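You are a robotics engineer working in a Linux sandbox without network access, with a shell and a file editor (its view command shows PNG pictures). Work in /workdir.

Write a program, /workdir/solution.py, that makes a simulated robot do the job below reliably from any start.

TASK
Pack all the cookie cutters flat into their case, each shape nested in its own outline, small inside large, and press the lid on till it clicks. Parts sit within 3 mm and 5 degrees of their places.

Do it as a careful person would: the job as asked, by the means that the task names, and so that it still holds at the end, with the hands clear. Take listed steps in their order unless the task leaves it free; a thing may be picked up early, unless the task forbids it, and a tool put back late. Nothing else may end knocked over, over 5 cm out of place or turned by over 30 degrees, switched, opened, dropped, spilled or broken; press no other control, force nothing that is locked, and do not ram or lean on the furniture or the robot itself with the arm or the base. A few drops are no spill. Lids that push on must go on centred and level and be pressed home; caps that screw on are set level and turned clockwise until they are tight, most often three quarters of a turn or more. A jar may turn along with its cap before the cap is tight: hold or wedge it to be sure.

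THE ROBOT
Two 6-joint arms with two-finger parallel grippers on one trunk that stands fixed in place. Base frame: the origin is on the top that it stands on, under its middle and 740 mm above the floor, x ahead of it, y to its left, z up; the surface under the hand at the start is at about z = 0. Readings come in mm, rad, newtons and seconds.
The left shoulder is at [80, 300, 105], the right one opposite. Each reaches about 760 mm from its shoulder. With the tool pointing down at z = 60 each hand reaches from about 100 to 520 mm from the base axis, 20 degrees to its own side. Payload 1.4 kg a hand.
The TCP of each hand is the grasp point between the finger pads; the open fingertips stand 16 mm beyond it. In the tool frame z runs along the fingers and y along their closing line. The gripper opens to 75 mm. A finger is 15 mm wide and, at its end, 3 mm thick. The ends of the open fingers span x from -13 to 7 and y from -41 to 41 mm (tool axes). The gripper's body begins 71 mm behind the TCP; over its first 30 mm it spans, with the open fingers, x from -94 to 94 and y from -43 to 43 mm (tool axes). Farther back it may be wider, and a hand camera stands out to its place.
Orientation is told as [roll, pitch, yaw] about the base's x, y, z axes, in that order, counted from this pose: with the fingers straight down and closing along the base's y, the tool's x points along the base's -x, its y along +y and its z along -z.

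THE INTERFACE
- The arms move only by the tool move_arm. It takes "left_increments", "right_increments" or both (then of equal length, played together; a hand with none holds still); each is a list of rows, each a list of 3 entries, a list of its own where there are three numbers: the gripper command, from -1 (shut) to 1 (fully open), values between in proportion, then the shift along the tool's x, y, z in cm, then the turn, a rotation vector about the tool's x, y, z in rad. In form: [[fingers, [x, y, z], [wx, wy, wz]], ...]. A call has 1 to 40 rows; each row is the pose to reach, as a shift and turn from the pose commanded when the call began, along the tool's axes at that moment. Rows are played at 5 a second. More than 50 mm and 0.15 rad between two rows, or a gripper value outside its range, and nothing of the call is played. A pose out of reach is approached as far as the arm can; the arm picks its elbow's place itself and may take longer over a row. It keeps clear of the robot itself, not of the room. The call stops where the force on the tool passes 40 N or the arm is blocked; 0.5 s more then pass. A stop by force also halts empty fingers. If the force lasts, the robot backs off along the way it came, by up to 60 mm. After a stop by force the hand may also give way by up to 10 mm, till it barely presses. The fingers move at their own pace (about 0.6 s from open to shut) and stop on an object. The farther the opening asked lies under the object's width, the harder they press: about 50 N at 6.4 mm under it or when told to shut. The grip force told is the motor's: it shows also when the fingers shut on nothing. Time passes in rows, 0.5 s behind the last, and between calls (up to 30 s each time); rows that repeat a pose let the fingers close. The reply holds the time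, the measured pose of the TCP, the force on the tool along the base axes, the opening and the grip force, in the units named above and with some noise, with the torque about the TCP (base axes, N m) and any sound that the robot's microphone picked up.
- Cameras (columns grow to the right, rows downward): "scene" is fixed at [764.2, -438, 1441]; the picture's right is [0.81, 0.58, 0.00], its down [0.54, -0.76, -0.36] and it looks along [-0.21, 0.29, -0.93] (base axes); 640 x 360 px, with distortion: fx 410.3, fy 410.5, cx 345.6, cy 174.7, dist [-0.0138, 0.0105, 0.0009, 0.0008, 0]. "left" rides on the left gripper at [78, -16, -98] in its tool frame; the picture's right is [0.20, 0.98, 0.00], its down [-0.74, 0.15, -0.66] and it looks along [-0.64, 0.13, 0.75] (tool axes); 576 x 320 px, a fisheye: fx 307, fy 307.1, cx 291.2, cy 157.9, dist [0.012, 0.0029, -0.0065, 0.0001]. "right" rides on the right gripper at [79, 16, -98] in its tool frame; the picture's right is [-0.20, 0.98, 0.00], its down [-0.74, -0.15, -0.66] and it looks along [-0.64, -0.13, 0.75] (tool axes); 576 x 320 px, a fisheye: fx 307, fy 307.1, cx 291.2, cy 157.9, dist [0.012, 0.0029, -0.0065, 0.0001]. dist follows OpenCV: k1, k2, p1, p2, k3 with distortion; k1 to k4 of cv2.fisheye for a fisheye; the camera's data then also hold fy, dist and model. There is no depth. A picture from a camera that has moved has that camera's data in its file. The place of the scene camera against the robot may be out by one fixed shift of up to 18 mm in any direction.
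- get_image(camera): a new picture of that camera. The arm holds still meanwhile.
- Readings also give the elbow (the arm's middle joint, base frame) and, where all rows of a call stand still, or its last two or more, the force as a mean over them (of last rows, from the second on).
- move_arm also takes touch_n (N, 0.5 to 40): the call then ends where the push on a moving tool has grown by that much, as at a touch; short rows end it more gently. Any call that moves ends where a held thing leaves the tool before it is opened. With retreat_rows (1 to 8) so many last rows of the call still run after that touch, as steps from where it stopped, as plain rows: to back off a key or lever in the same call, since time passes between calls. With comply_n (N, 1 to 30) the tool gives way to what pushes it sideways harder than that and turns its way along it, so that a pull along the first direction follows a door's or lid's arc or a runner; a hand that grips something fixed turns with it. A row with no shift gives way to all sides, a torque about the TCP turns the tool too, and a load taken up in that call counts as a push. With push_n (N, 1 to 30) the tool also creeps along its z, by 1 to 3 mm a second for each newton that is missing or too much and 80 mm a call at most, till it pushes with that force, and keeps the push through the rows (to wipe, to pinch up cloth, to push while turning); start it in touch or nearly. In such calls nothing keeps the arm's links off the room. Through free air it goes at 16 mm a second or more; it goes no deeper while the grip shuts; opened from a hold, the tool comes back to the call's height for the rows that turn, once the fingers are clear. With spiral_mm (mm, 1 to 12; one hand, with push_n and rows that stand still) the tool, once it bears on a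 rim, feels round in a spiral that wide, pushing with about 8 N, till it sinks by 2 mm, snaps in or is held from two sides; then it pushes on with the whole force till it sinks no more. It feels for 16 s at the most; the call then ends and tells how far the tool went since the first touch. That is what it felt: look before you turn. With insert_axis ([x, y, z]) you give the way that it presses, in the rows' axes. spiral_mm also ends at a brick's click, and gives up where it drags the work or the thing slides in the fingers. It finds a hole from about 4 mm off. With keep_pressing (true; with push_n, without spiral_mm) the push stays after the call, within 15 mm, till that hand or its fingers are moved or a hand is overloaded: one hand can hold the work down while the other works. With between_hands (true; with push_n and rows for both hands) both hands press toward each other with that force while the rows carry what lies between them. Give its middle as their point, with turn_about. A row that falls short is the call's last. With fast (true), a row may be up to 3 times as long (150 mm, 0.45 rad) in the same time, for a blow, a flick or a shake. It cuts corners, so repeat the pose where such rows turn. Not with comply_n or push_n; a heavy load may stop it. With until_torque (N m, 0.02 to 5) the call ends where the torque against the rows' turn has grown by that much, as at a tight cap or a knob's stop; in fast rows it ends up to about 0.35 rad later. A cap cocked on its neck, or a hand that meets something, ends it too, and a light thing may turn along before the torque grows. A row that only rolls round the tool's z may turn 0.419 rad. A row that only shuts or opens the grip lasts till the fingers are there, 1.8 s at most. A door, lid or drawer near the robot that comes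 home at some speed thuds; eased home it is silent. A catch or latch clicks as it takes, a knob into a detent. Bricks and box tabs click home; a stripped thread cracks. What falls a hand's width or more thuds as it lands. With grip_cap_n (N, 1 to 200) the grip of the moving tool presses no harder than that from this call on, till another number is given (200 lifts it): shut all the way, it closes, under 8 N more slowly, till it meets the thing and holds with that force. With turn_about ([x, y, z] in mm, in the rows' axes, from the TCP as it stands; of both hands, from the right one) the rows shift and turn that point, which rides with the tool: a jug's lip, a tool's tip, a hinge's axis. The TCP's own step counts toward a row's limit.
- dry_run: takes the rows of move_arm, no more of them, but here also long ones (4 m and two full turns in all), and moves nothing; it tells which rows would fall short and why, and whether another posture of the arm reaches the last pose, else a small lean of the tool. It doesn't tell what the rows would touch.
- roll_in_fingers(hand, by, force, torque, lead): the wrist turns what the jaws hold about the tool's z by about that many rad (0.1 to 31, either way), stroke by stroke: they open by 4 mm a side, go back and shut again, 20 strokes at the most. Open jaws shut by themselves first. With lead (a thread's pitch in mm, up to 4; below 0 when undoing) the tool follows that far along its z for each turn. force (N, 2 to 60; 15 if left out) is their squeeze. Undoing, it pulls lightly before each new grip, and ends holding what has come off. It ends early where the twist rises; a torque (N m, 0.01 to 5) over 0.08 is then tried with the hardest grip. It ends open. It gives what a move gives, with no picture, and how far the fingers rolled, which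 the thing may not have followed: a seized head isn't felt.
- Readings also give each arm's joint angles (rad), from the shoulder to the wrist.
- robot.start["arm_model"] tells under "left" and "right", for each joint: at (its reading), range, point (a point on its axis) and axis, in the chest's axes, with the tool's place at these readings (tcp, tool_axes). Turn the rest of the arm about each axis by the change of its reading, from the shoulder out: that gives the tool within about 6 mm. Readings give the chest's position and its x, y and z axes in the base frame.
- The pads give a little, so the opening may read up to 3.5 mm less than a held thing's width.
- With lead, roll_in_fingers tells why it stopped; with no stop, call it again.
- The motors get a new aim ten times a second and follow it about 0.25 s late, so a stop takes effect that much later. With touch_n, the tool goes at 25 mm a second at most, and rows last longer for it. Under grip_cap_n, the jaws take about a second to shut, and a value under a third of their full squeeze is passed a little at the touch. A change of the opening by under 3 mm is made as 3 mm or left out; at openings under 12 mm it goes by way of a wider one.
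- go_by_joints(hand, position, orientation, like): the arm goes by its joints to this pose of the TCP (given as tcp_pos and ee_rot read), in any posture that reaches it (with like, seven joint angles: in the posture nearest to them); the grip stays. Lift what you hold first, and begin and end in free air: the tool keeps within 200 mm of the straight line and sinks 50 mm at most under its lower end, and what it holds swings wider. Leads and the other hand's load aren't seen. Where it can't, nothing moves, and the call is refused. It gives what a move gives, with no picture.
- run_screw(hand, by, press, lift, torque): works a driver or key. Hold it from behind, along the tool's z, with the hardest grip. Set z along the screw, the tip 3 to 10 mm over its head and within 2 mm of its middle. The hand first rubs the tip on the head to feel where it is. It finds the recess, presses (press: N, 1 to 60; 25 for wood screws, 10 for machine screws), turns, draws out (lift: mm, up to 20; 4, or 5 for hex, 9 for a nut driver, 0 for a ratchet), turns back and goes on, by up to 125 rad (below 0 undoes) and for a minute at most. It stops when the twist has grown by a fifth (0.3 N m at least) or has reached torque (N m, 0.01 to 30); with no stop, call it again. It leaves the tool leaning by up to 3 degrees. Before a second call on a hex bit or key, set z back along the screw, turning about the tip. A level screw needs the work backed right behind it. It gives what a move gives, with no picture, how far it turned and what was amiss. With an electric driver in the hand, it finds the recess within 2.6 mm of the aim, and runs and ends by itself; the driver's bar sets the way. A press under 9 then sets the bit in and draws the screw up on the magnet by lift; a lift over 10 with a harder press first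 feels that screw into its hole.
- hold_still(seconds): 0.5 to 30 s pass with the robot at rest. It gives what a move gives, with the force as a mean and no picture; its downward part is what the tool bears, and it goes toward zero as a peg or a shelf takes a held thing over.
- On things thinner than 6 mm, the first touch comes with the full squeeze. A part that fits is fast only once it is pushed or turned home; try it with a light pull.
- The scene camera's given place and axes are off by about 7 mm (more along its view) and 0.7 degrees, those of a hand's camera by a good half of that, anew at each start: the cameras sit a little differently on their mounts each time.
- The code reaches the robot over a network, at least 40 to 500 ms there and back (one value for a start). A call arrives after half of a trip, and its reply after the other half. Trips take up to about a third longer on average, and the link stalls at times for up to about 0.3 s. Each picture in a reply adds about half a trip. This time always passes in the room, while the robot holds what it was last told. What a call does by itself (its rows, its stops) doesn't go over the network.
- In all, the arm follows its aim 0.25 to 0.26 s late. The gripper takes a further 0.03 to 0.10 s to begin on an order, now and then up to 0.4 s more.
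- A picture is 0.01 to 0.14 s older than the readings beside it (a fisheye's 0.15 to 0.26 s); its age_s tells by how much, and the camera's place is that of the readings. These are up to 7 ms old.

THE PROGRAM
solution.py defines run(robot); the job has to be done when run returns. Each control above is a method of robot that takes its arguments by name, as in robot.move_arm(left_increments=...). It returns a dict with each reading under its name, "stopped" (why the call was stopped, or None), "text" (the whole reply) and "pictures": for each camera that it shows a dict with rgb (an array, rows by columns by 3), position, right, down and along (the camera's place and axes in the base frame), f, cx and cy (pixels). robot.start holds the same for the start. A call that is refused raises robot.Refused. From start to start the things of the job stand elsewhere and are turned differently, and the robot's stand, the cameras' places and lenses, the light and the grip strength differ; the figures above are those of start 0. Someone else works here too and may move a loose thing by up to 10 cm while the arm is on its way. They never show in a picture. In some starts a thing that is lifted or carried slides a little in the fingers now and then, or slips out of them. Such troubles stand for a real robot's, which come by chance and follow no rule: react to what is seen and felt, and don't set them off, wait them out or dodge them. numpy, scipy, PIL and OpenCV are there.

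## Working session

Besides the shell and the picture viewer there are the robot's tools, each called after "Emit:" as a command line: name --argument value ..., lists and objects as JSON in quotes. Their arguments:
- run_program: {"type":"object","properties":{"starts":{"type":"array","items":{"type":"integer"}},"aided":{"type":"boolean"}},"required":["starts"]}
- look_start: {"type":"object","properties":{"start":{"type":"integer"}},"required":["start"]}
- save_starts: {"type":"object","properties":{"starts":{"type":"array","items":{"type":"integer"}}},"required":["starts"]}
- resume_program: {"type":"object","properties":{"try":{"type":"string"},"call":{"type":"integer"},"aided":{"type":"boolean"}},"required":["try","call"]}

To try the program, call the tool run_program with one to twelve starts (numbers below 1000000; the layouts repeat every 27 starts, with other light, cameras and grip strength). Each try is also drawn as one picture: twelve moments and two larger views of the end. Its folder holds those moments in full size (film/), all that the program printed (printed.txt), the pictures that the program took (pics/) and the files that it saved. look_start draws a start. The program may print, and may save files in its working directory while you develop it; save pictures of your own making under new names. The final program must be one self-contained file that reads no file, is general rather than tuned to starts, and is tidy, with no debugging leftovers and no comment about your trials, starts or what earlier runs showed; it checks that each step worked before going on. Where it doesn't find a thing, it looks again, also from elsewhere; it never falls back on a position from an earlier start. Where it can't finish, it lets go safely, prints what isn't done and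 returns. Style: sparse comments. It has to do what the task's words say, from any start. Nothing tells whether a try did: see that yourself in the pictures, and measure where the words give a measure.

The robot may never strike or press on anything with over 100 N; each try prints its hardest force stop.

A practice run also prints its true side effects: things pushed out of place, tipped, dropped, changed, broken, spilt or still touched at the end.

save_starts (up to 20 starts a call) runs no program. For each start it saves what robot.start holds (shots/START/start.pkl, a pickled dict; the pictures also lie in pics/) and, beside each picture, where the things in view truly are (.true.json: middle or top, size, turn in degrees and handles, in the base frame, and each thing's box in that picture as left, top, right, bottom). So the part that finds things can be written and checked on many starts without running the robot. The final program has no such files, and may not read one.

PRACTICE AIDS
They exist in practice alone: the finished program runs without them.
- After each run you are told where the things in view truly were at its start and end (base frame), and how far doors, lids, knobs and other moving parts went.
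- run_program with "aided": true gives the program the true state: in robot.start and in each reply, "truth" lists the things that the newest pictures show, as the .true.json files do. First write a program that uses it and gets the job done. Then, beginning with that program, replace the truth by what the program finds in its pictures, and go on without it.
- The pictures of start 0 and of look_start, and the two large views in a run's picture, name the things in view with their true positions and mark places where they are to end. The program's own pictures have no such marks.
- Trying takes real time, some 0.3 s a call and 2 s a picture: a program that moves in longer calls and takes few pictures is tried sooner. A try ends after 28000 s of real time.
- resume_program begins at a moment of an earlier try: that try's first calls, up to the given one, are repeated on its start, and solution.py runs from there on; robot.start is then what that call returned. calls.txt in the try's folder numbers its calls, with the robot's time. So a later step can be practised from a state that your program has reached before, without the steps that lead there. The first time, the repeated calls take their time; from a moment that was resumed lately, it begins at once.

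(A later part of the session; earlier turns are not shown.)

```bash
cd /workdir; sed -n 480,960p solution.py
```

```text
    def good(self, share=.55, count=30):
        return self.share >= share and self.count >= count


def best_fit(fits, count=30):
    return max(fits, key=lambda fit: fit.share * (fit.count > count))


# ---------------------------------------------------------------- the arms

SHOULDER, UPPER_ARM, FOREARM, FOREARM_BEND, WRIST = 20., 264., 252.2, .2402, 73.9
TCP = np.array([44.1, 0., 166.3])
DOWN = pose(turn=(0, PI, 0))
BY_BASE, BY_SHOULDER, BY_WRIST = np.eye(6)[[0, 1, 3]]


class Chain:
    """Kinematics of an arm, with the joints of both arms counted like those of the right one."""

    def __init__(self, start, side):
        model = start['arm_model'][side]
        self.base = np.array(start['chest position']) + np.r_[model['point'][0][:2], model['point'][1][2]]
        limits = np.array(model['range'])[[0, 1, 3, 4, 5, 6]] - np.array([0, 0, 0, 0, PI / 2, 0])[:, None]
        if side == 'left':
            limits[0] = -limits[0, ::-1]
        self.low, self.high = limits.T
        self.low[2] = FOREARM_BEND + .1

    def joints(self, q):
        """Places of the elbow, the wrist's first joint and its middle."""
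        a = np.array([q[1], q[1] + q[2] - FOREARM_BEND, q[1] + q[2] + q[3]])
        links = np.array([UPPER_ARM, FOREARM, WRIST])
        r = SHOULDER + np.cumsum(links * np.sin(a))
        return self.base + np.c_[r * np.cos(q[0]), r * np.sin(q[0]), np.cumsum(links * np.cos(a))]

    def loads(self, q):
        """Measures of the weight that hangs on the shoulder, the elbow and the wrist."""
        elbow, wrist, hand = norm((self.joints(q) - self.base)[:, :2]) * np.r_[np.sign(q[1] + .08), 1, 1]
        hand += 55 * np.sin(q[1] + q[2] + q[3])
        return np.array([hand + .8 * wrist + 1.2 * elbow, hand + .8 * wrist - 1.8 * elbow, hand - wrist]) / 1000

    def forward(self, q):
        T = (pose(self.joints(q)[2], (0, 0, q[0])) @ pose(turn=(0, q[1] + q[2] + q[3], 0))
             @ pose(turn=(q[4], 0, 0)) @ pose(turn=(0, 0, q[5])))
        T[:3, 3] += T[:3, :3] @ TCP
        return T

    def inverse(self, T):
        """Joint angles for a pose; the elbow stays just short of straight where it is too far."""
        w = apply(T, -TCP) - self.base
        swing = np.arctan2(w[1], w[0])
        M = flat(0, 0, -swing)[:3, :3] @ T[:3, :3]
        pitch = np.arctan2(M[0, 2], M[2, 2]) % (2 * PI)
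        r, z = np.hypot(*w[:2]) - SHOULDER - WRIST * np.sin(pitch), w[2] - WRIST * np.cos(pitch)
        bend = np.arccos(np.clip((r * r + z * z - UPPER_ARM ** 2 - FOREARM ** 2) / (2 * UPPER_ARM * FOREARM), -1, .989))
        lift = np.arctan2(r, z) - np.arctan2(FOREARM * np.sin(bend), UPPER_ARM + FOREARM * np.cos(bend))
        return np.array([swing, lift, bend + FOREARM_BEND, pitch - lift - bend - FOREARM_BEND,
                         -np.arcsin(np.clip(M[1, 2], -1, 1)), np.arctan2(M[1, 0], M[1, 1])])

    def jacobian(self, q):
        """Shift and turn of the tool, in its own axes, for each joint."""
        back = inv(self.forward(q))
        return np.array([twist(back @ self.forward(q + 1e-5 * e)) for e in np.eye(6)]).T / 1e-5

    def margin(self, q):
        """How far the joints stay from their ends and the elbow from straight."""
        return min((q - self.low).min(), (self.high - q).min(), (q[2] - FOREARM_BEND - .12) / 2)


def read_pose(reply, side):
    T = pose(reply[side + '_tcp_pos'])
    T[:3, :3] = Rotation.from_euler('xyz', reply[side + '_ee_rot']).as_matrix() @ DOWN[:3, :3]
    return T


class Joints:
    """Drives an arm by its joint angles, allowing for the friction and the play of its gears."""

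    PLAY = np.array([2.6, 0, 0, 0, 0, 0]) / 1000
    GAIN = np.array([.6, .8, 1.1, .45, .4, .6])
    STICK = np.array([[5, 23, 15, 12, 14, 16], [5, 29, 24, 11, 14, 16]]) / 1000
    SCATTER = np.array([2.5, 3., 2.8, 1.2, 1.5, 2.5]) / 1000
    STIFFNESS = np.array([80, 80, 80, 12, 10, 10]) * 1000

    def __init__(self, robot, side):
        self.robot, self.side, self.chain = robot, side, Chain(robot.start, side)
        self.drag = np.array([[4, 14, 9, 9, 8, 8], [4, 17, 17, 9, 8, 8]]) / 1000
        self.stick = self.STICK.copy()
        self.opening, self.q, self.heard = 75., np.zeros(6), ''
        self.read(robot.start)
        self.aim, self.sure = self.motor, False

    def read(self, reply):
        q = np.array(reply[self.side + '_joint angles'])[[0, 1, 3, 4, 5, 6]] - [0, 0, 0, 0, PI / 2, 0]
        if self.side == 'left':
            q *= [-1, 1, 1, 1, -1, -1]
        weight = np.array([10, 10, 10, 1500, 1500, 1500])
        J = self.chain.jacobian(q) * weight[:, None]
        miss = twist(inv(self.chain.forward(q)) @ read_pose(reply, self.side)) * weight
        self.motor = q + np.linalg.solve(J.T @ J + 2000 ** 2 * np.eye(6), J.T @ miss)
        self.q = np.clip(self.q, self.motor - self.PLAY, self.motor + self.PLAY)
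        self.width = reply[self.side + '_finger_gap']
        self.heard += ' '.join(line for line in reply.get('text', '').splitlines() if 'heard' in line)
        self.reply = reply

    def balls(self, q):
        """Centres and radii of balls that enclose the arm."""
        hand = apply(self.chain.forward(q), [[-35, 0, -95], [0, 0, 0], [80, 0, -105]])
        line = np.vstack([self.chain.base * [1, 1, 0], self.chain.base, self.chain.joints(q), hand])
        line = np.c_[line, (35, 40, 42, 40, 45, 60, 40, 30)]
        return (line[:-1] + np.linspace(0, 1, 7)[:, None, None] * np.diff(line, axis=0)).reshape(-1, 4)

    def jump(self, q):
        """Goes to joint angles by the robot's own way. This absolute order makes the commanded pose known."""
        T = self.chain.forward(q)
        angles = Rotation.from_matrix((T @ DOWN)[:3, :3]).as_euler('xyz')
        try:
            self.read(self.robot.go_by_joints(hand=self.side, position=T[:3, 3].tolist(), orientation=angles.tolist(),
                                              like=list(self.reply[self.side + '_joint angles'])))
        except self.robot.Refused:
            return
        self.aim, self.sure = (self.motor, False) if self.reply['stopped'] else (q, True)

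    def anchor(self):
        self.jump(np.clip(self.motor, self.chain.low + [.03, .03, .05, .03, .03, .03], self.chain.high - .03))
        self.doubt_friction(.01)

    def doubt_friction(self, limit):
        """Forgets what a touch may have added to the learned friction."""
        self.stick = np.clip(self.stick, self.STICK - limit, self.STICK + limit)

    def rows(self, path):
        back, rows, turn = inv(self.chain.forward(self.aim)), [], np.zeros(3)
        for q in path:
            d = twist(back @ self.chain.forward(q))
            turn = min(d[3:], d[3:] - 2 * PI * unit(d[3:]), key=lambda w: norm(w - turn))
            rows.append([self.opening / 37.5 - 1, (d[:3] / 10).tolist(), turn.tolist()])
        return {self.side + '_increments': rows}

    def objection(self, path):
        """What the robot has against a path: None, or 'way', or 'end' if its last pose is at fault."""
        orders = self.in_range(self.orders(path, 38.)[0])
        text = self.robot.dry_run(**self.rows(orders[::-((len(orders) - 1) // 40 + 1)][::-1]))['text']
        return None if 'short' not in text else 'end' if 'no clear posture' in text else 'way'

    def in_range(self, path):
        return np.clip(path, self.chain.low + .002, self.chain.high - .002)

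    def play(self, path, **options):
        """Plays joint angles as rows and tells whether they ran to their end."""
        for k in range(0, len(path), 24):
            part = self.in_range(path[k:k + 24])
            self.read(self.robot.move_arm(**self.rows(part), **options))
            self.aim = part[-1]
            if self.reply['stopped'] or 'out of reach' in self.reply['text'] or 'short' in self.reply['text']:
                self.aim, self.sure = self.motor, False
                return False
        return True

    def grip(self, opening, **options):
        self.opening = min(opening, 75.)
        self.play([self.aim], **options)

    def spaced(self, path, step, careful=True):
        """The path after its first point, cut into rows of at most step mm."""
        fine = [a + (b - a) * k / 4 for a, b in zip(path, path[1:]) for k in range(4)] + path[-1:]
        poses = [self.chain.forward(q) for q in fine]
        sizes = [max(np.multiply(gap(A, B), (1, 330))) for A, B in zip(poses, poses[1:])]
        # Quick moves of a stretched arm read as a large force.
        sizes = np.maximum(sizes, [np.abs(b - a)[1:3].max() * 300 / max(a[2] - FOREARM_BEND, .15) * careful
                                   for a, b in zip(fine, fine[1:])])
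        length = np.r_[0, np.cumsum(sizes) + 1e-6 * np.arange(1, len(fine))]
        marks = np.linspace(0, length[-1], int(length[-1] / step) + 2)[1:]
        return list(np.array([np.interp(marks, length, column) for column in np.array(fine).T]).T)

    def friction(self, table, way, q):
        """How far an order has to lead each joint that goes that way. The shoulder's friction grows with its load."""
        return way * table[(way < 0).astype(int), range(6)] * [1, 1.25 * self.chain.loads(q)[0] + .25, 1, 1, 1, 1]

    def orders(self, path, step):
        """Rows that lead each joint along a path by its friction, with the joints' last ways and changes."""
        link, way, legs = self.q, np.zeros(6), [[self.aim]]
        for q in path:
            change = q - link
            if (change * way < -.002)[1:3].any():  # a heavy joint has to arrive before it turns back
                legs.append(legs[-1][-1:])
            way = np.where(np.abs(change) > .002, np.sign(change), way)
            link = np.where(np.abs(change) > .002, q, link)
            legs[-1].append(q + self.friction(self.drag, way, q) + way * self.PLAY)
        return [q for leg in legs for q in self.spaced(leg, step) + leg[-1:] * 2], way, change

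    def follow(self, path, step=38., free=True, **options):
        """Runs through joint angles and, in free air, learns the joints' friction from where they stop."""
        orders, way, change = self.orders(path, step)
        self.q = self.q - 10 * way
        done = self.play(orders, **options)
        if done and free:
            short = (path[-1] - self.q) * way * (np.abs(change) > .008)
            self.drag[(way < 0).astype(int), range(6)] += np.clip(.3 * short, -.003, .003)
        return done

    def pressed(self, q, force):
        """The order that makes the tool bear down with that force where it rests at q."""
        return q - force * self.chain.jacobian(q)[:3].T @ self.chain.forward(q)[2, :3] / self.STIFFNESS

    def nudge(self, change, free=True):
        """Shifts joints by small angles with one pulse just past their static friction."""
        before, sign, way, joint = self.motor, np.sign(change), (change < 0).astype(int), np.arange(6)
        turn = np.where(change != 0, self.q + change + sign * self.PLAY - before, 0)
        peak, end = before + self.friction(self.stick, sign, before) + turn / self.GAIN, before + turn
        if not self.play(self.spaced([self.aim, peak], 46., False) + self.spaced([peak, end], 46., False) + [end]):
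            raise Trouble('the arm was stopped')
        short = (end - self.motor) * sign * free
        self.stick[way, joint] = np.clip(self.stick[way, joint] + np.clip(.6 * short / self.GAIN, -.006, .005), 0, .06)

    def best_nudge(self, J, miss):
        """The joint shifts that best undo a weighted miss, given that each shift scatters."""
        best, least, size = np.zeros(6), dot(miss, miss), dot(J.T, J.T)
        for used in itertools.product((False, True), repeat=6):
            used = np.array(used)
            if used.any() and not (used[2] and self.q[2] < FOREARM_BEND + .45):  # a stretched elbow jumps
                A, change = J[:, used], np.zeros(6)
                change[used] = np.linalg.solve(A.T @ A + np.diag(.012 * size[used] + 1), A.T @ miss)
                cost = norm(J @ change - miss) ** 2 + dot(size, used * self.SCATTER ** 2 + .012 * change ** 2)
                if cost < least:
                    best, least = change, cost
        return best


FINGER = np.array([[16, -7.1, 5.5, 2.1], [-15.2, -30, 8, 6.2], [-49.8, -47, 8.3, 20.5], [-63.7, -64, 9.7, 24]])


def finger_solids(side, width):
    """A finger as three wedges, in the tool's frame."""
    cuts = np.array([[[x, side * (width / 2 + .8 + y), z] for x in (back, front) for y in (0, thick)]
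                     for z, back, front, thick in FINGER])
    return np.concatenate([cuts[:-1], cuts[1:]], axis=1)


class Arm(Joints):
    """An arm that learns from its camera how its true pose differs from the readings.

    The state of the Kalman filter: joint offsets (6), sag under load (3), the
    camera's seat (6), and x, y, yaw of the case (3) and of one other thing (3).
    """

    SLOT = {'case': slice(15, 18), 'thing': slice(18, 21)}

    def __init__(self, robot, side):
        super().__init__(robot, side)
        self.state = np.r_[np.zeros(6), .018, -.03, .03, np.zeros(12)]
        self.cover = np.diag(np.r_[.002, [.04] * 5, .012, .025, .03, [4.] * 3, [.007] * 3, [1e3] * 6] ** 2)
        self.seat, self.seated = pose((79, 16 if side == 'right' else -16, -98)), False
        self.last_look = self.q

    def offsets(self, q, state):
        return state[:6] + np.r_[0, state[6:9] * (self.chain.loads(q) - [.6, .35, 0]), 0, 0]

    def tool(self, q=None, state=None):
        q, state = self.q if q is None else q, self.state if state is None else state
        return self.chain.forward(q + self.offsets(q, state))

    def mount(self, state=None):
        state = self.state if state is None else state
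        return pose(state[9:12], state[12:15]) @ self.seat

    def camera(self):
        return self.tool() @ self.mount()

    def angles(self, T):
        """The readings at which the tool truly has pose T."""
        q = self.chain.inverse(T)
        return q - self.offsets(q - self.state[:6], self.state)

    def margin(self, T):
        """How far the joints stay from their ends at pose T, both truly and as they read."""
        return min(self.chain.margin(self.angles(T)), (self.chain.inverse(T)[2] - FOREARM_BEND - .1) / 2)

    def folded(self, radius, swing=0.):
        """A pose of the tool near the arm's foot, pointing down."""
        return hand_pose(*self.chain.base[:2] + radius * unit_at(swing), 100, swing, 0)

    def parked(self):
        """A pose of the tool high enough for the other hand to pass under it."""
        return hand_pose(*self.chain.base[:2] + (250, 0), 420, 0, 1.2)

    def loosen(self):
        """Allows for a change of the joints' offsets, as under a new load."""
        self.cover[:6, :6] += np.diag([.002, .008, .008, .012, .008, .008]) ** 2

    def look(self, empty):
        """A picture of the hand's camera, with the gripper marked as blocking it."""
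        view = View(self.robot.get_image(camera=self.side)['pictures'][self.side])
        if not self.seated:
            self.seat, self.seated = inv(read_pose(self.reply, self.side)) @ view.told, True
        moved, self.last_look = np.abs(self.q - self.last_look).sum(), self.q
        self.cover[:12, :12] += np.diag([.002] * 6 + [0] * 3 + [.25] * 3) ** 2 * moved
        if empty and self.width > 12:
            for side in (-1, 1):
                self.find_fingertip(view, finger_solids(side, self.width))
        solids = np.vstack([finger_solids(side, self.width) for side in (-1, 1)])
        mask = view.paint(apply(inv(self.mount()), solids))
        mask[PALM_ROW + 3:, 100:480] = 1
        view.blocked = cv2.dilate(mask, np.ones((7, 7), np.uint8)).astype(np.float32)
        view.mount, view.slot = self.mount(), (self.width / 2 + 2) * (self.width > 28)
        return view

    def correct(self, predict, noise, gate):
        """One iterated Kalman step; predict gives the miss for a state."""
        state = self.state
        for _ in range(3):
            miss = predict(state)
            J = np.array([predict(state + 1e-5 * e) - miss for e in np.eye(len(state))]).T / 1e-5
            S = J @ self.cover @ J.T + noise(J)
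            miss = miss + J @ (self.state - state)
            K = np.linalg.solve(S, J @ self.cover).T
            state = self.state - K @ miss
        if miss @ np.linalg.solve(S, miss) > gate ** 2:
            return False
        self.state, self.cover = state, self.cover - K @ S @ K.T
        return True

    def find_fingertip(self, view, solids):
        """Learns the camera's seat, which changes a little with the posture, from where a fingertip shows."""
        def pixel(state):
            return view.pixel(apply(inv(self.mount(state)), solids[0, :4].mean(0)))

        tip = pixel(self.state)
        u, v = (tip - [20, 16]).astype(int)
        shape = view.paint(apply(inv(self.mount()), solids), (u, v), (40, 44), 8).astype(np.float32)
        shape = cv2.GaussianBlur(cv2.resize(shape, (40, 44), interpolation=cv2.INTER_AREA), (0, 0), .7)
        window = cv2.GaussianBlur(view.rgb[v - 26:v + 70, u - 26:u + 66].max(2), (0, 0), .7)
        edge, slope = np.dstack(np.gradient(-shape)), np.dstack(np.gradient(window))
        slope /= np.sqrt(cv2.dilate(dot(slope, slope), np.ones((5, 5))) + 9)[..., None]
        score = cv2.matchTemplate(slope, edge, cv2.TM_CCORR) * norm(edge).max() / dot(edge, edge).sum()
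        _, best, _, at = cv2.minMaxLoc(cv2.resize(score, None, fx=10, fy=10, interpolation=cv2.INTER_CUBIC))
        seen = tip + (np.array(at) + .5) / 10 - 26.5
        if best > .92:
            self.correct(lambda state: pixel(state) - seen, lambda J: np.eye(2) * .7 ** 2, 4)

    def place_of(self, slot, state=None):
        return flat(*(self.state if state is None else state)[self.SLOT[slot]])

    def learn(self, slot, fit, fresh=False):
        """Takes in the sight of a thing that stands flat on the table, and tells where it is."""
        def miss(state):
            return twist(inv(fit.place) @ inv(self.tool(self.q, state) @ self.mount(state)) @ self.place_of(slot, state))

        def noise(J):
            play = J[:, :6] * np.array([3, 1, 1, 1.5, 2, 2]) / 1000
            floor = np.array([.3, .3, .6, .006, .006, .004]) ** 2
            return 3 * np.linalg.inv(fit.information) + np.diag(floor) + play @ play.T

        part = self.SLOT[slot]
        self.cover[part, part] += np.diag([1, 1, .02]) ** 2 * (slot == 'thing')
        if fresh or not self.correct(miss, noise, 6):
            T = self.camera() @ fit.place
            self.state[part] = T[0, 3], T[1, 3], yaw_of(T)
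            self.cover[part] = self.cover[:, part] = 0
            self.cover[part, part] = np.diag([100., 100., .3]) ** 2
            self.correct(miss, noise, 6)
        return self.place_of(slot)

    def miss(self, point, goal, q=None):
        """How a frame that rides on the tool lies off a goal, along and about the goal's axes."""
        return twist(inv(goal) @ self.tool(q) @ point)

    def turns_for(self, point, goal, shift):
        """The turns of the base, the shoulder and the wrist that shift such a frame along the goal's axes."""
        joints = np.array([BY_BASE, BY_SHOULDER, BY_WRIST])
        J = np.array([self.miss(point, goal, self.q + 1e-5 * e) - self.miss(point, goal) for e in joints]).T / 1e-5
        return np.linalg.solve(J[:3], shift) @ joints

    def trim(self, point, goal, tolerance, tries=4):
        """Nudges on till the readings have the frame within the tolerance of the goal."""
        for _ in range(tries):
            now = self.miss(point, goal)
            if norm(now / tolerance) < 1:
                break
            J = np.array([self.miss(point, goal, self.q + 1e-5 * e) - now for e in np.eye(6)]).T / 1e-5
            now[2] = np.clip(now[2], -7, 7)
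            change = self.best_nudge(J / np.c_[tolerance], -now / tolerance)
            if not change.any():
                break
            self.nudge(change * min(1, .04 / np.abs(change).max()))

    def shoulder_turn(self, T, drop, plumb=False):
        """The change of the joints that lowers pose T by the shoulder. Near the arm's foot the wrist keeps the way plumb."""
        reach = norm(T[:2, 3] - self.chain.base[:2]) - SHOULDER
        if reach < 240 or plumb:
            return self.turns_for(inv(self.tool()) @ T, pose(T[:3, 3]), (0, 0, -drop)) * (BY_SHOULDER + BY_WRIST)
        return BY_SHOULDER * drop / reach

    def swung(self, T, rise):
        return self.tool(self.q - self.shoulder_turn(T, rise)) @ inv(self.tool()) @ T

    def sink(self, point, goal, plumb=False):
        """Brings a frame to the goal's height by the shoulder, in short steps, unless it is pushed aside."""
        start, way = self.q, self.shoulder_turn(goal, 1., plumb)
        self.doubt_friction(.005)
        for attempt in range(6):
            miss, on_course = self.miss(point, goal), start + way * (self.q - start)[1] / way[1]
            if abs(miss[2]) < 1.2 or miss[2] > 0 and norm((miss - self.miss(point, goal, on_course))[:2]) > 1.5:
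                break
            self.nudge(way * min(miss[2], 3. if way[3] else 4.) + (on_course - self.q) * (way != 0), free=attempt == 0)


# ---------------------------------------------------------------- the scene picture

CELL = 3.
GRID = np.stack(np.meshgrid(np.arange(-420, 1020, CELL), np.arange(-900, 900, CELL), indexing='ij'), -1)


def disc(size):
    return cv2.getStructuringElement(cv2.MORPH_ELLIPSE, (int(size / CELL) | 1,) * 2)


def morph(mask, operation, size):
    return cv2.morphologyEx(mask.astype(np.uint8), operation, disc(size)) > 0


def ring_mean(image, inner, outer):
    span = np.arange(-(outer // CELL), outer // CELL + 1) * CELL
    radius = np.hypot(span, span[:, None])
    kernel = ((radius >= inner) & (radius <= outer)).astype(np.float32)
    return cv2.filter2D(image.astype(np.float32), -1, kernel / kernel.sum())


def blobs(mask):
    count, labels = cv2.connectedComponents(mask.astype(np.uint8))
    return [labels == k for k in range(1, count)]


def convex(mask):
    hull = cv2.convexHull(cv2.findNonZero(np.uint8(mask)))
    return cv2.fillConvexPoly(np.zeros(mask.shape, np.uint8), hull, 1) > 0


def in_square(xy, place, half):
    return np.abs((xy - place[:2, 3]) @ place[:2, :2]).max(-1) < half


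def cell(xy):
    return tuple(np.moveaxis(np.clip((xy - GRID[0, 0]) / CELL + .5, 0, np.array(GRID.shape[:2]) - 1).astype(int), -1, 0))


class TopView:
    """The scene picture seen from straight above, sorted by colour against the table's own."""

    def __init__(self, view, camera, balls):
        X = apply(inv(camera), np.dstack([GRID, GRID[..., 0] * 0 + HEIGHT / 2]))
        uv = view.pixel(X)
        shown = view.inside(uv) & (X[..., 2] > 0)
        logs = np.log(cv2.remap(view.rgb, uv.astype(np.float32), None, cv2.INTER_LINEAR) + 10)
        tones = np.dstack([logs[..., 0] - logs[..., 1], logs[..., 1], logs[..., 2] - logs[..., 1]])
        front = shown & (np.abs(GRID - [330, 0]) < [270, 420]).all(-1)
        front &= tones @ [2, 0, 1] < np.percentile(tones[front] @ [2, 0, 1], 55)
        tones -= np.median(tones[front], axis=0)
        plain = shown & (np.abs(tones[..., 0]) < .11) & (np.abs(tones[..., 2]) < .15)
        main = morph(morph(plain & (tones[..., 0] < .085), cv2.MORPH_OPEN, 30), cv2.MORPH_CLOSE, 110)
        self.top = convex(max(blobs(main), key=np.sum))
        weight = (plain & self.top).astype(np.float32)[..., None] + 1e-4
        tones -= cv2.blur(tones * weight, (51, 51)) / cv2.blur(weight, (51, 51))[..., None]
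        red, light, blue = np.moveaxis(tones * shown[..., None], -1, 0)
        self.bare = shown & self.top & (np.abs(red) < .08) & (np.abs(blue) < .1) & (np.abs(light + .1) < .3)
        self.light, self.shown = light, shown
        self.inks = {'red': ramp(red, .15, .35) * ramp(blue, -.12, 0) * ramp(red - blue, .05, .15),
                     'yellow': ramp(-blue, .08, .25) * ramp(red, .03, .12),
                     'blue': ramp(blue, .12, .3) * ramp(-red, -.15, -.05)}
        self.hidden = np.zeros(main.shape, np.uint8)
        eye = camera[:3, 3]
        for x, y, z, radius in balls:
            scale = eye[2] / (eye[2] - z)
            at = (eye[:2] + ([x, y] - eye[:2]) * scale - GRID[0, 0]) / CELL
            cv2.circle(self.hidden, (int(at[1]), int(at[0])), int((radius * scale + 10) / CELL), 1, -1)
        self.hidden = (self.hidden > 0) | ~shown
        self.lid = self.find_square(ramp(red, .3, .5), LID_HALF)
        self.case = self.find_square(ramp(light + 2 * red, .12, .3) * ramp(-red, -.55, -.4), CASE_HALF)

    def find_square(self, ink, half):
```

```bash
cd /workdir; n=$(grep -n "seeing and handling" solution.py | cut -d: -f1); sed -n "$((n+140)),$((n+540))p" solution.py
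```

```text
        return [(cutter.body, case @ cutter.place) for nest in self.table.nests.values() for cutter in nest[-1:]]

    def load_in_view(self):
        return [] if self.held is None else [(self.held.body, self.sight)]

    def see_case(self, view, wide=False, fresh=False):
        """The case in the camera's frame, or None."""
        body, start = case_body(), inv(self.arm.camera()) @ self.table.case

        def fit_from(T, slide, reaches=ROUGH):
            T = view.slide(body, T, slide, self.load_in_view() + self.contents(T)) if slide else T
            return view.fit(body, T, (15, 15, 15, .08, .08, .1), reaches, self.load_in_view() + self.contents(T))

        fit = fit_from(start, 0)
        if fresh or not fit.good(.62, 60):
            turns = np.arange(4) * PI / 2 if wide and not any(self.table.nests.values()) else [0]
            starts = [start @ flat(0, 0, turn + more) for turn in turns for more in ((0, .14, -.14) if wide else [0])]
            fit = best_fit([fit_from(T, 80 if wide else 40) for T in starts] + [fit], 50)
            if wide and not fit.good(.62, 60):
                starts = [pose(unit(start[:3, 3]) * farther) @ T for T in starts for farther in (-34, -17, 0, 17, 34)]
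                fit = best_fit([fit_from(T, 80, (14, 11) + ROUGH) for T in starts] + [fit], 50)
        if not fit.good(.5, 50):
            return None
        self.table.case, self.table.trust['case'] = self.arm.learn('case', fit, fresh), .68
        return fit.place

    def find_case(self, fresh=False):
        for attempt in range(5):
            view = self.go_and_look(apply(self.table.case, (0, 0, CASE_FLOOR)), attempt, heights=(110, 150))
            if self.see_case(view, True, fresh) is not None:
                return
            self.table.trust['case'] = .35
            self.stand_back(attempt)
        raise Trouble('the case was not found')

    def match_cutter(self, view, level, near, radius, foot):
        """The best fit and the shape of a cutter of that size that lies on the table or, with a foot over 0, on a thing."""
        table, camera = self.table, self.arm.camera()
        case = inv(camera) @ table.case
        others = self.contents(case) + [(case_body(), case)] if foot else []
        packed = [apply(table.case, c.place[:3, 3])[:2] for nest in table.nests.values() for c in nest if c.level == level]

        def covers(xy):
            if not foot:
                return table.covers(xy, 6)
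            return sum((norm(xy - at) < 34 - NEST_STEP * level for at in packed), ~table.covers(xy, 45)) > 0

        def best(starts, spread):
            fits = [(view.fit(cutter_body(shape, level), inv(camera) @ T, spread, others=others), shape) for shape, T in starts]
            return max(fits, key=lambda f: f[0].share * (f[0].count > 30), default=(Fit(None, 0, 0, None), None))

        guesses = view.guess_cutters(camera, level, table.missing(level), near, radius, foot, covers)
        fit, shape = best(guesses[:6], (8, 8, 5, .04, .04, .2))
        if guesses and not fit.good(.72):
            tilts = [pose(HEIGHT * UP + z * UP, np.r_[turn, 0]) @ pose(-HEIGHT * UP)
                     for z in (5, 18) for turn in np.vstack([[0, 0], circle(.33, 6)])]
            fit, shape = best([(shape, T @ tilt) for shape, T in guesses[:3] for tilt in tilts], (10, 10, 10, .2, .2, .2))
        if not fit.good(.72):
            guesses = view.guess_leaning(camera, level, table.missing(level), near, radius, foot)
            fit, shape = best(guesses[:16], (10, 10, 10, .2, .2, .2))
        return fit, shape

    def spot_cutter(self, view, level, near, radius):
        """The cutter of that size that shows around a point, or None. The table takes note of it."""
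        table = self.table
        for foot in (0., CASE_RIDGE)[:1 + table.covers(near, radius)]:
            fit, shape = self.match_cutter(view, level, near, radius, foot)
            if fit.good(.72) and norm(fit.place[:3, 3]) < 400:
                break
        else:
            return None
        cutter = Cutter(level, None, shape)
        self.note(cutter, fit, fresh=True)
        if cutter.on_side and apply(inv(cutter.place), self.dropped_at)[2] > HEIGHT / 2:
            cutter.swap_ends()  # both ends look alike; it has most likely toppled away from where it fell
        for old in [c for c in table.loose if c.level == level]:
            if old.shape == shape or norm((old.place - cutter.place)[:2, 3]) < 40:
                table.loose.remove(old)
                if not old.shape and not foot:
                    table.refine_shift((cutter.place - old.place)[:2, 3])
        table.loose.append(cutter)
        return cutter

    def note(self, cutter, fit, fresh=False):
        place = self.arm.camera() @ fit.place
        if abs(place[2, 3]) < 10 + 5 * fresh and tilt_of(place) < .08 and not self.table.covers(place[:2, 3]):
            self.arm.learn('thing', fit, fresh)
            place = self.arm.camera() @ fit.place
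        cutter.place = levelled(place, place[2, 3]) if tilt_of(place) < .06 else place

    def see_again(self, cutter):
        view, back = self.look(), inv(self.arm.camera())
        others = self.contents(back @ self.table.case) + [(case_body(), back @ self.table.case)]
        for slide in (False, True):
            start = view.slide(cutter.body, back @ cutter.place, 30) if slide else back @ cutter.place
            fit = view.fit(cutter.body, start, (8, 8, 6, .04, .04, .1), ROUGH, others)
            if fit.good(.62 if slide else .7):
                return self.note(cutter, fit)
        trouble, cutter.shape = Trouble(f'the {cutter} is not where it was'), None
        raise trouble

    def see_held(self, view, case=None, known=True):
        """Measures how the thing sits in the fingers. A faint picture does not overrule a known pose."""
        body, start = self.held.body, self.sight
        others = [] if case is None else self.contents(case) + [(case_body(), case)]
        fit = view.fit(body, start, (4, 4, 4, .08, .08, .1), ROUGH, others)
        if not fit.good(.78):
            pad = inv(self.arm.mount()) @ PAD
            starts = [view.slide(body, pad @ pose(turn=(0, turn, 0)) @ inv(pad) @ start, 30)
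                      for turn in (0, .2, -.2, .4, -.4)]
            starts += [pad @ flat(0, 0, turn, 6) @ inv(pad) @ start for turn in (0, .08, -.08)]
            for _ in range(2):
                fit = best_fit([view.fit(body, T, (8, 8, 8, .2, .2, .2), ROUGH, others) for T in starts] + [fit])
                starts = [fit.place]
            steady = view.fit(body, start, (.1, .1, .1, .002, .002, .002), (2, 2), others)
            if known and steady.share > max(fit.share - .17, .3):
                return
        if not fit.good(.55):
            raise Trouble(f'the {self.held} does not show in the fingers')
        self.sight = fit.place

    def holds(self):
        """Whether the thing is still in the fingers."""
        if self.held_width > 20 and self.arm.width < 8:
            return False
        try:
            self.see_held(self.look())
        except Trouble:
            return self.arm.width > 8
        return True

    def hover(self, thing, grips):
        """Goes to just over the first grip that has a clear way, and returns that grip or None."""
        for grip in grips:
            goal = self.arm.angles(thing.place @ inv(grip.open) @ grip.back)
            path = self.way_to(self.plan.lifted(goal, 34), [goal])
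            if path:
                self.arm.opening = grip.opening
                self.travel(path)
                return grip
        return None

    def approach(self, thing, grip):
        """The joint angles at which the hovering tool comes down. For a far cutter the elbow stays as it is."""
        arm, goal = self.arm, thing.place @ inv(grip.open) @ grip.back
        if grip.foot is None:
            return arm.angles(goal)
        tip = grip.open @ grip.foot
        return arm.q + arm.turns_for(tip, goal @ tip, -arm.miss(tip, goal @ tip)[:3])

    def reach(self, thing, grips, see):
        """Sets the open fingers about a thing. grips() plans for its place, and see() measures that anew."""
        arm, plan = self.arm, self.plan
        for attempt in range(2):
            grip = self.hover(thing, grips())
            if grip is None:
                return None
            see(thing)
            goal = self.approach(thing, grip)
            off = norm((arm.tool() - arm.tool(goal))[:2, 3])
            if arm.chain.margin(goal) > .018 and off < (30 if grip.foot is None else 7 + 8 * attempt):
                break
        else:
            raise Trouble(f'the {thing} is not where it was')
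        if off > 8:
            self.move([plan.lifted(goal, 34)], step=12)
        self.move([plan.lifted(goal, rise) for rise in (28, 19, 10, 0)], step=12)
        see(thing)
        tolerance = np.array([2, 2, 1.2, .05, .05, 1 if thing.shape in ('round', 'lid') else .06])
        if grip.foot is not None:
            arrived = self.creep(thing, grip)
        elif grip.back[2, 3]:
            arm.trim(inv(grip.back) @ grip.open, thing.place, tolerance * [3, 1.5, 2, 2, 2, 2], 2)
            arrived = self.glide(thing.place @ inv(grip.open), -grip.back[2, 3])
        else:
            arm.trim(grip.open, thing.place, tolerance * np.interp(arm.q[2], (.7, .9), (2.4, 1)))
            arrived = norm(arm.miss(grip.open, thing.place) / tolerance) < 2.6
        if not arrived:
            self.back_off(grip)
            raise Trouble(f'the fingers did not get down beside the {thing}')
        return grip

    def creep(self, cutter, grip):
        """Slides the lower fingertip over the table up to the wall: the shoulder bears down while the wrist leans out."""
        arm, tip, order = self.arm, grip.open @ grip.foot, None
        for attempt in range(9):
            foot = cutter.place @ grip.foot
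            miss = arm.miss(tip, foot)[:3]
            if miss[0] > -1.6 - .15 * attempt and (miss[2] < 4 or miss[0] > 1.5):
                return miss[2] < 4 and abs(miss[1]) < 4.5
            step = arm.turns_for(tip, foot, -miss * [1, 1, 0])
            if order is None and abs(step[0]) > .0018 and attempt < 3:
                arm.nudge(step * BY_BASE)
            else:
                if order is None:
                    order = arm.motor + arm.friction(arm.drag, BY_SHOULDER, arm.q) + arm.shoulder_turn(foot, miss[2] + 6)
                else:
                    order = order + arm.shoulder_turn(foot, .7 * max(miss[2] - 1.5, 0))
                    order += step * min(.8, .025 / abs(step[3])) * (miss[2] < 6)
                if not arm.play(arm.spaced([arm.aim, order], 8, False) + [order] * 2):
                    return False
            self.see_again(cutter)
        return False

    def glide(self, goal, length):
        """Goes along the fingers to a little past the goal, in steps that each make up for the miss of the one before."""
        arm, lead = self.arm, np.zeros(3)
        elbow = FOREARM_BEND + np.interp(tilt_of(goal @ DOWN), (1.15, 1.3), (.32, .22))
        past = max([0] + [d for d in range(8) if arm.angles(goal @ pose((0, 0, d)))[2] > elbow])
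        for ahead in np.linspace(9 - length, past, int((length + past) / 7)):
            stop = goal @ pose((0, 0, ahead))
            self.move([arm.angles(pose(lead) @ stop)], step=6, free=False)
            miss = (stop - arm.tool())[:3, 3]
            lead += miss
            lead -= stop[:3, 2] * (lead @ stop[:3, 2]) / 2
        return norm(miss) < 9

    def back_off(self, grip):
        arm = self.arm
        arm.grip(grip.opening)
        if grip.back[2, 3]:
            self.move([arm.angles(arm.tool() @ grip.back)], step=6, free=False)

    def tip_up(self, cutter, grip):
        """Hooks the upper finger over a far cutter's rim and draws back, so that the wall leans into the fingers."""
        arm, tip, foot = self.arm, grip.open @ grip.foot, cutter.place @ grip.foot
        arm.play([arm.aim + BY_WRIST * (arm.motor - arm.aim + .045)])
        arm.grip(grip.opening - 4 - 6 * np.cos(tilt_of(grip.open @ DOWN)))
        order = arm.motor + .045 * BY_WRIST + arm.friction(arm.drag, -BY_SHOULDER, arm.q) / 2
        arm.play([order])
        for _ in range(3):
            left = 11 + arm.miss(tip, foot)[0]
            if left > 1.5:
                order = order + arm.turns_for(tip, foot, (-min(left, 7), 0, 0)) * (BY_SHOULDER + BY_WRIST)
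                arm.play(arm.spaced([arm.aim, order], 5, False) + [order])

    def shut(self, thing, grip, force):
        arm = self.arm
        if grip.foot is not None:
            self.tip_up(thing, grip)
        arm.grip(0, grip_cap_n=force)
        if not -7 < arm.width - grip.width < 5:
            self.back_off(grip)
            raise Trouble(f'the fingers missed the {thing}')

    def pick(self, thing, grips, see):
        """Takes a thing, lifts it and looks how it sits. False if there is no way to it."""
        arm, grip = self.arm, self.reach(thing, grips, see)
        if grip is None:
            return False
        self.shut(thing, grip, 200. if thing.shape == 'lid' else 18.)
        self.held, self.sight, self.held_width, self.attempts = thing, inv(arm.mount()) @ grip.shut, arm.width, 0
        self.plan.carry(grip.shut, thing.outline)
        self.table.remove(thing)
        self.climb()
        self.see_held(self.look(), known=False)
        self.plan.carry(self.grasp, thing.outline)
        return True

    def shove(self, cutter):
        """Pushes a cutter that no grip gets at to a freer spot. False if there is no way to."""
        arm, push = self.arm, self.hover(cutter, self.plan.shoves(cutter))
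        if push is None:
            return False
        start, end = cutter.place @ inv(push.open), cutter.place @ inv(push.shut)
        self.move([self.plan.lifted(arm.angles(start), rise) for rise in (20, 10, 0)], step=12, free=False)
        cutter.place, cutter.shape = end @ push.open, None
        self.move([arm.angles(blend(start, end, s)) for s in (.25, .5, .75, 1)], step=8, free=False)
        self.climb()
        return True

    def let_go(self, rise=34., back=0.):
        """Opens the fingers and lifts them, after drawing them back by that much from under a leaning thing."""
        arm, self.held = self.arm, None
        self.plan.carry()
        arm.grip(arm.width + 14)
        if back:
            self.move([arm.angles(flat(*-back * unit(arm.tool()[:2, 2])) @ arm.tool())], step=6, free=False)
        self.move([self.plan.lifted(arm.q, rise * s) for s in (.3, .6, 1)], step=12)

    def free_places(self, radius):
        """Spots of bare table in easy reach with room for a thing of that radius, and their costs."""
        table, base = self.table, self.main.chain.base[:2]
        xy = base + np.vstack([circle(r, int(r / 6)) for r in range(240, 580, 35)])
        inner = morph(table.top.top, cv2.MORPH_ERODE, 2 * radius + 40)
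        xy = xy[inner[cell(xy)] & (norm(xy) > radius + 110) & (xy[:, 0] > base[0])
                & (norm(xy - self.arm.chain.base[:2]) < 580) & (norm(xy - self.idle.tool()[:2, 3]) > radius + 130)]
        room = table.room(np.c_[xy, np.zeros(len(xy))], ['table']) - radius
        xy, room = xy[room > 18], room[room > 18]
        return xy, 40 / room + 8 * ring_mean(~table.bare, 0, radius + 12)[cell(xy)] + np.abs(norm(xy - base) - 380) / 100

    def lowest_rest(self):
        """The held thing just over the table: level, or else leaning on its edge so that the hand stays clear."""
        tool, P = inv(self.grasp), self.held.outline
        corners = np.vstack([np.c_[P, np.full(len(P), z)] for z in (0, HEIGHT)])
        for lean in np.arange(0, tilt_of(tool @ DOWN) + .01, .1):
            T = pose(turn=lean * unit(np.cross(UP, tool[:3, 2])))
            T = raised(T, -apply(T, corners)[:, 2].min())
            X, want = self.plan.points(T @ tool, self.arm.width + 14)
            height = (want - X[:, 2])[:-len(P)].max() + .5
            if height < 7:
                break
        return raised(T, max(height, 0))

    def set_aside(self, handy):
        """Stands the held thing on a free spot, if possible in a pose that is handy for the next grip."""
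        arm, plan, table, thing = self.arm, self.plan, self.table, self.held
        (xy, costs), rest, options = self.free_places(thing.radius), self.lowest_rest(), []
        costs += norm(xy - arm.tool()[:2, 3]) / 200
        for k in np.argsort(costs)[:40]:
            places = [flat(*xy[k], yaw) @ rest for yaw in np.arange(12) * PI / 6]
            rates = [plan.rate(place @ inv(self.grasp), arm.width + 14) for place in places]
            options += [(costs[k] + rates[j], places[j]) for j in np.argsort(rates)[:3]]
        places = [place for cost, place in sorted(options, key=lambda o: o[0]) if cost < np.inf]
        plan.carry()
        best = list(itertools.islice((place for place in places[:80] if handy(levelled(place))), 1))
        plan.carry(self.grasp, thing.outline)
        for place in best + places[:12]:
            goal = arm.angles(place @ inv(self.grasp))
            path = self.way_to(plan.lifted(goal, 36), [goal])
            if path:
                break
        else:
            raise Trouble(f'there is no free spot for the {thing}')
        self.travel(path)
        if not self.holds():
            raise Trouble(f'the {thing} has slipped out')
        place = flat(*place[:2, 3], yaw_of(place @ inv(rest))) @ self.lowest_rest()
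        goal = arm.angles(place @ inv(self.grasp))
        self.move([plan.lifted(goal, rise) for rise in (20, 10, 0)], step=10, free=False)
        if (arm.tool() @ self.grasp - place)[2, 3] > 9:
            table.bare &= norm(GRID - place[:2, 3]) > 60
            raise Trouble(f'the {thing} does not come down on the table')
        table.add(thing, levelled(arm.tool() @ self.grasp))
        self.let_go(back=34 * (abs(self.grasp[1, 2]) > .8))

    def recover(self, attempt):
        """Gets back to a known state after a trouble."""
        arm, table, thing = self.arm, self.table, self.held
        if self.plan is None:
            return
        self.plan.shunned += [] if self.goal is None else [self.goal]
        for cutter in table.loose:
            if cutter.on_side:
                cutter.shape = None
        if thing is not None:
            arm.opening = 0
            arm.play([arm.aim] * 10)
            if not self.holds():
                print(f'The {thing} has slipped out of the fingers.')
                place = levelled(arm.tool() @ self.grasp)
                table.add(thing if thing.shape == 'lid' else Cutter(thing.level, None), place)
                self.held, self.dropped_at = None, place[:3, 3]
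                self.plan.carry()
        self.climb()
        if attempt > 2:
            self.stand_back(attempt)
        else:
            self.survey()

    def persist(self, step, tries):
        """Repeats a step that went wrong."""
        for attempt in range(tries):
            try:
                self.setbacks = attempt
                if attempt:
                    self.recover(attempt)
                return step()
            except (Trouble, self.robot.Refused, ValueError, cv2.error) as trouble:
                if attempt == tries - 1:
                    raise Trouble(trouble)
                print(f'Trying again: {trouble}.')

    def let_go_safely(self):
        try:
            self.persist(lambda: self.held is None or self.set_aside(lambda place: True), 3)
        except Trouble:
            height = self.table.room(self.plan.points(self.arm.tool(), self.arm.width)[0]).min()
            self.arm.follow([self.plan.lifted(self.arm.q, -height * s) for s in (.3, .6, 1)], step=8, free=False)
            self.arm.grip(75)
            self.held = None
        if self.plan is not None:
            self.arm.follow(self.plan.climb(self.arm.q), step=18)


class Packer(Worker):
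    """Packs the cutters from the smallest on, each larger one lowered over those in its pocket."""

    def __init__(self, robot):
        super().__init__(robot)
        self.redone = dict.fromkeys(POCKETS, 0)

    def fit_packed(self, view, case, cutter, spread, reaches=(6, 4, 3, 2, 2), shift=np.eye(4)):
        others = [(c.body, case @ c.place) for c in self.table.nests[cutter.shape] if c is not cutter]
        others += self.load_in_view() + [(case_body(), case)]
        return view.fit(cutter.body, case @ cutter.place @ shift, spread, reaches, others)

    def seek_packed(self, view, case, cutter):
        """Fits a cutter that lies flat in its pocket, but may have been pushed."""
        spread = (3, 3, .3, .008, .008, .08)
        fit = self.fit_packed(view, case, cutter, spread)
```

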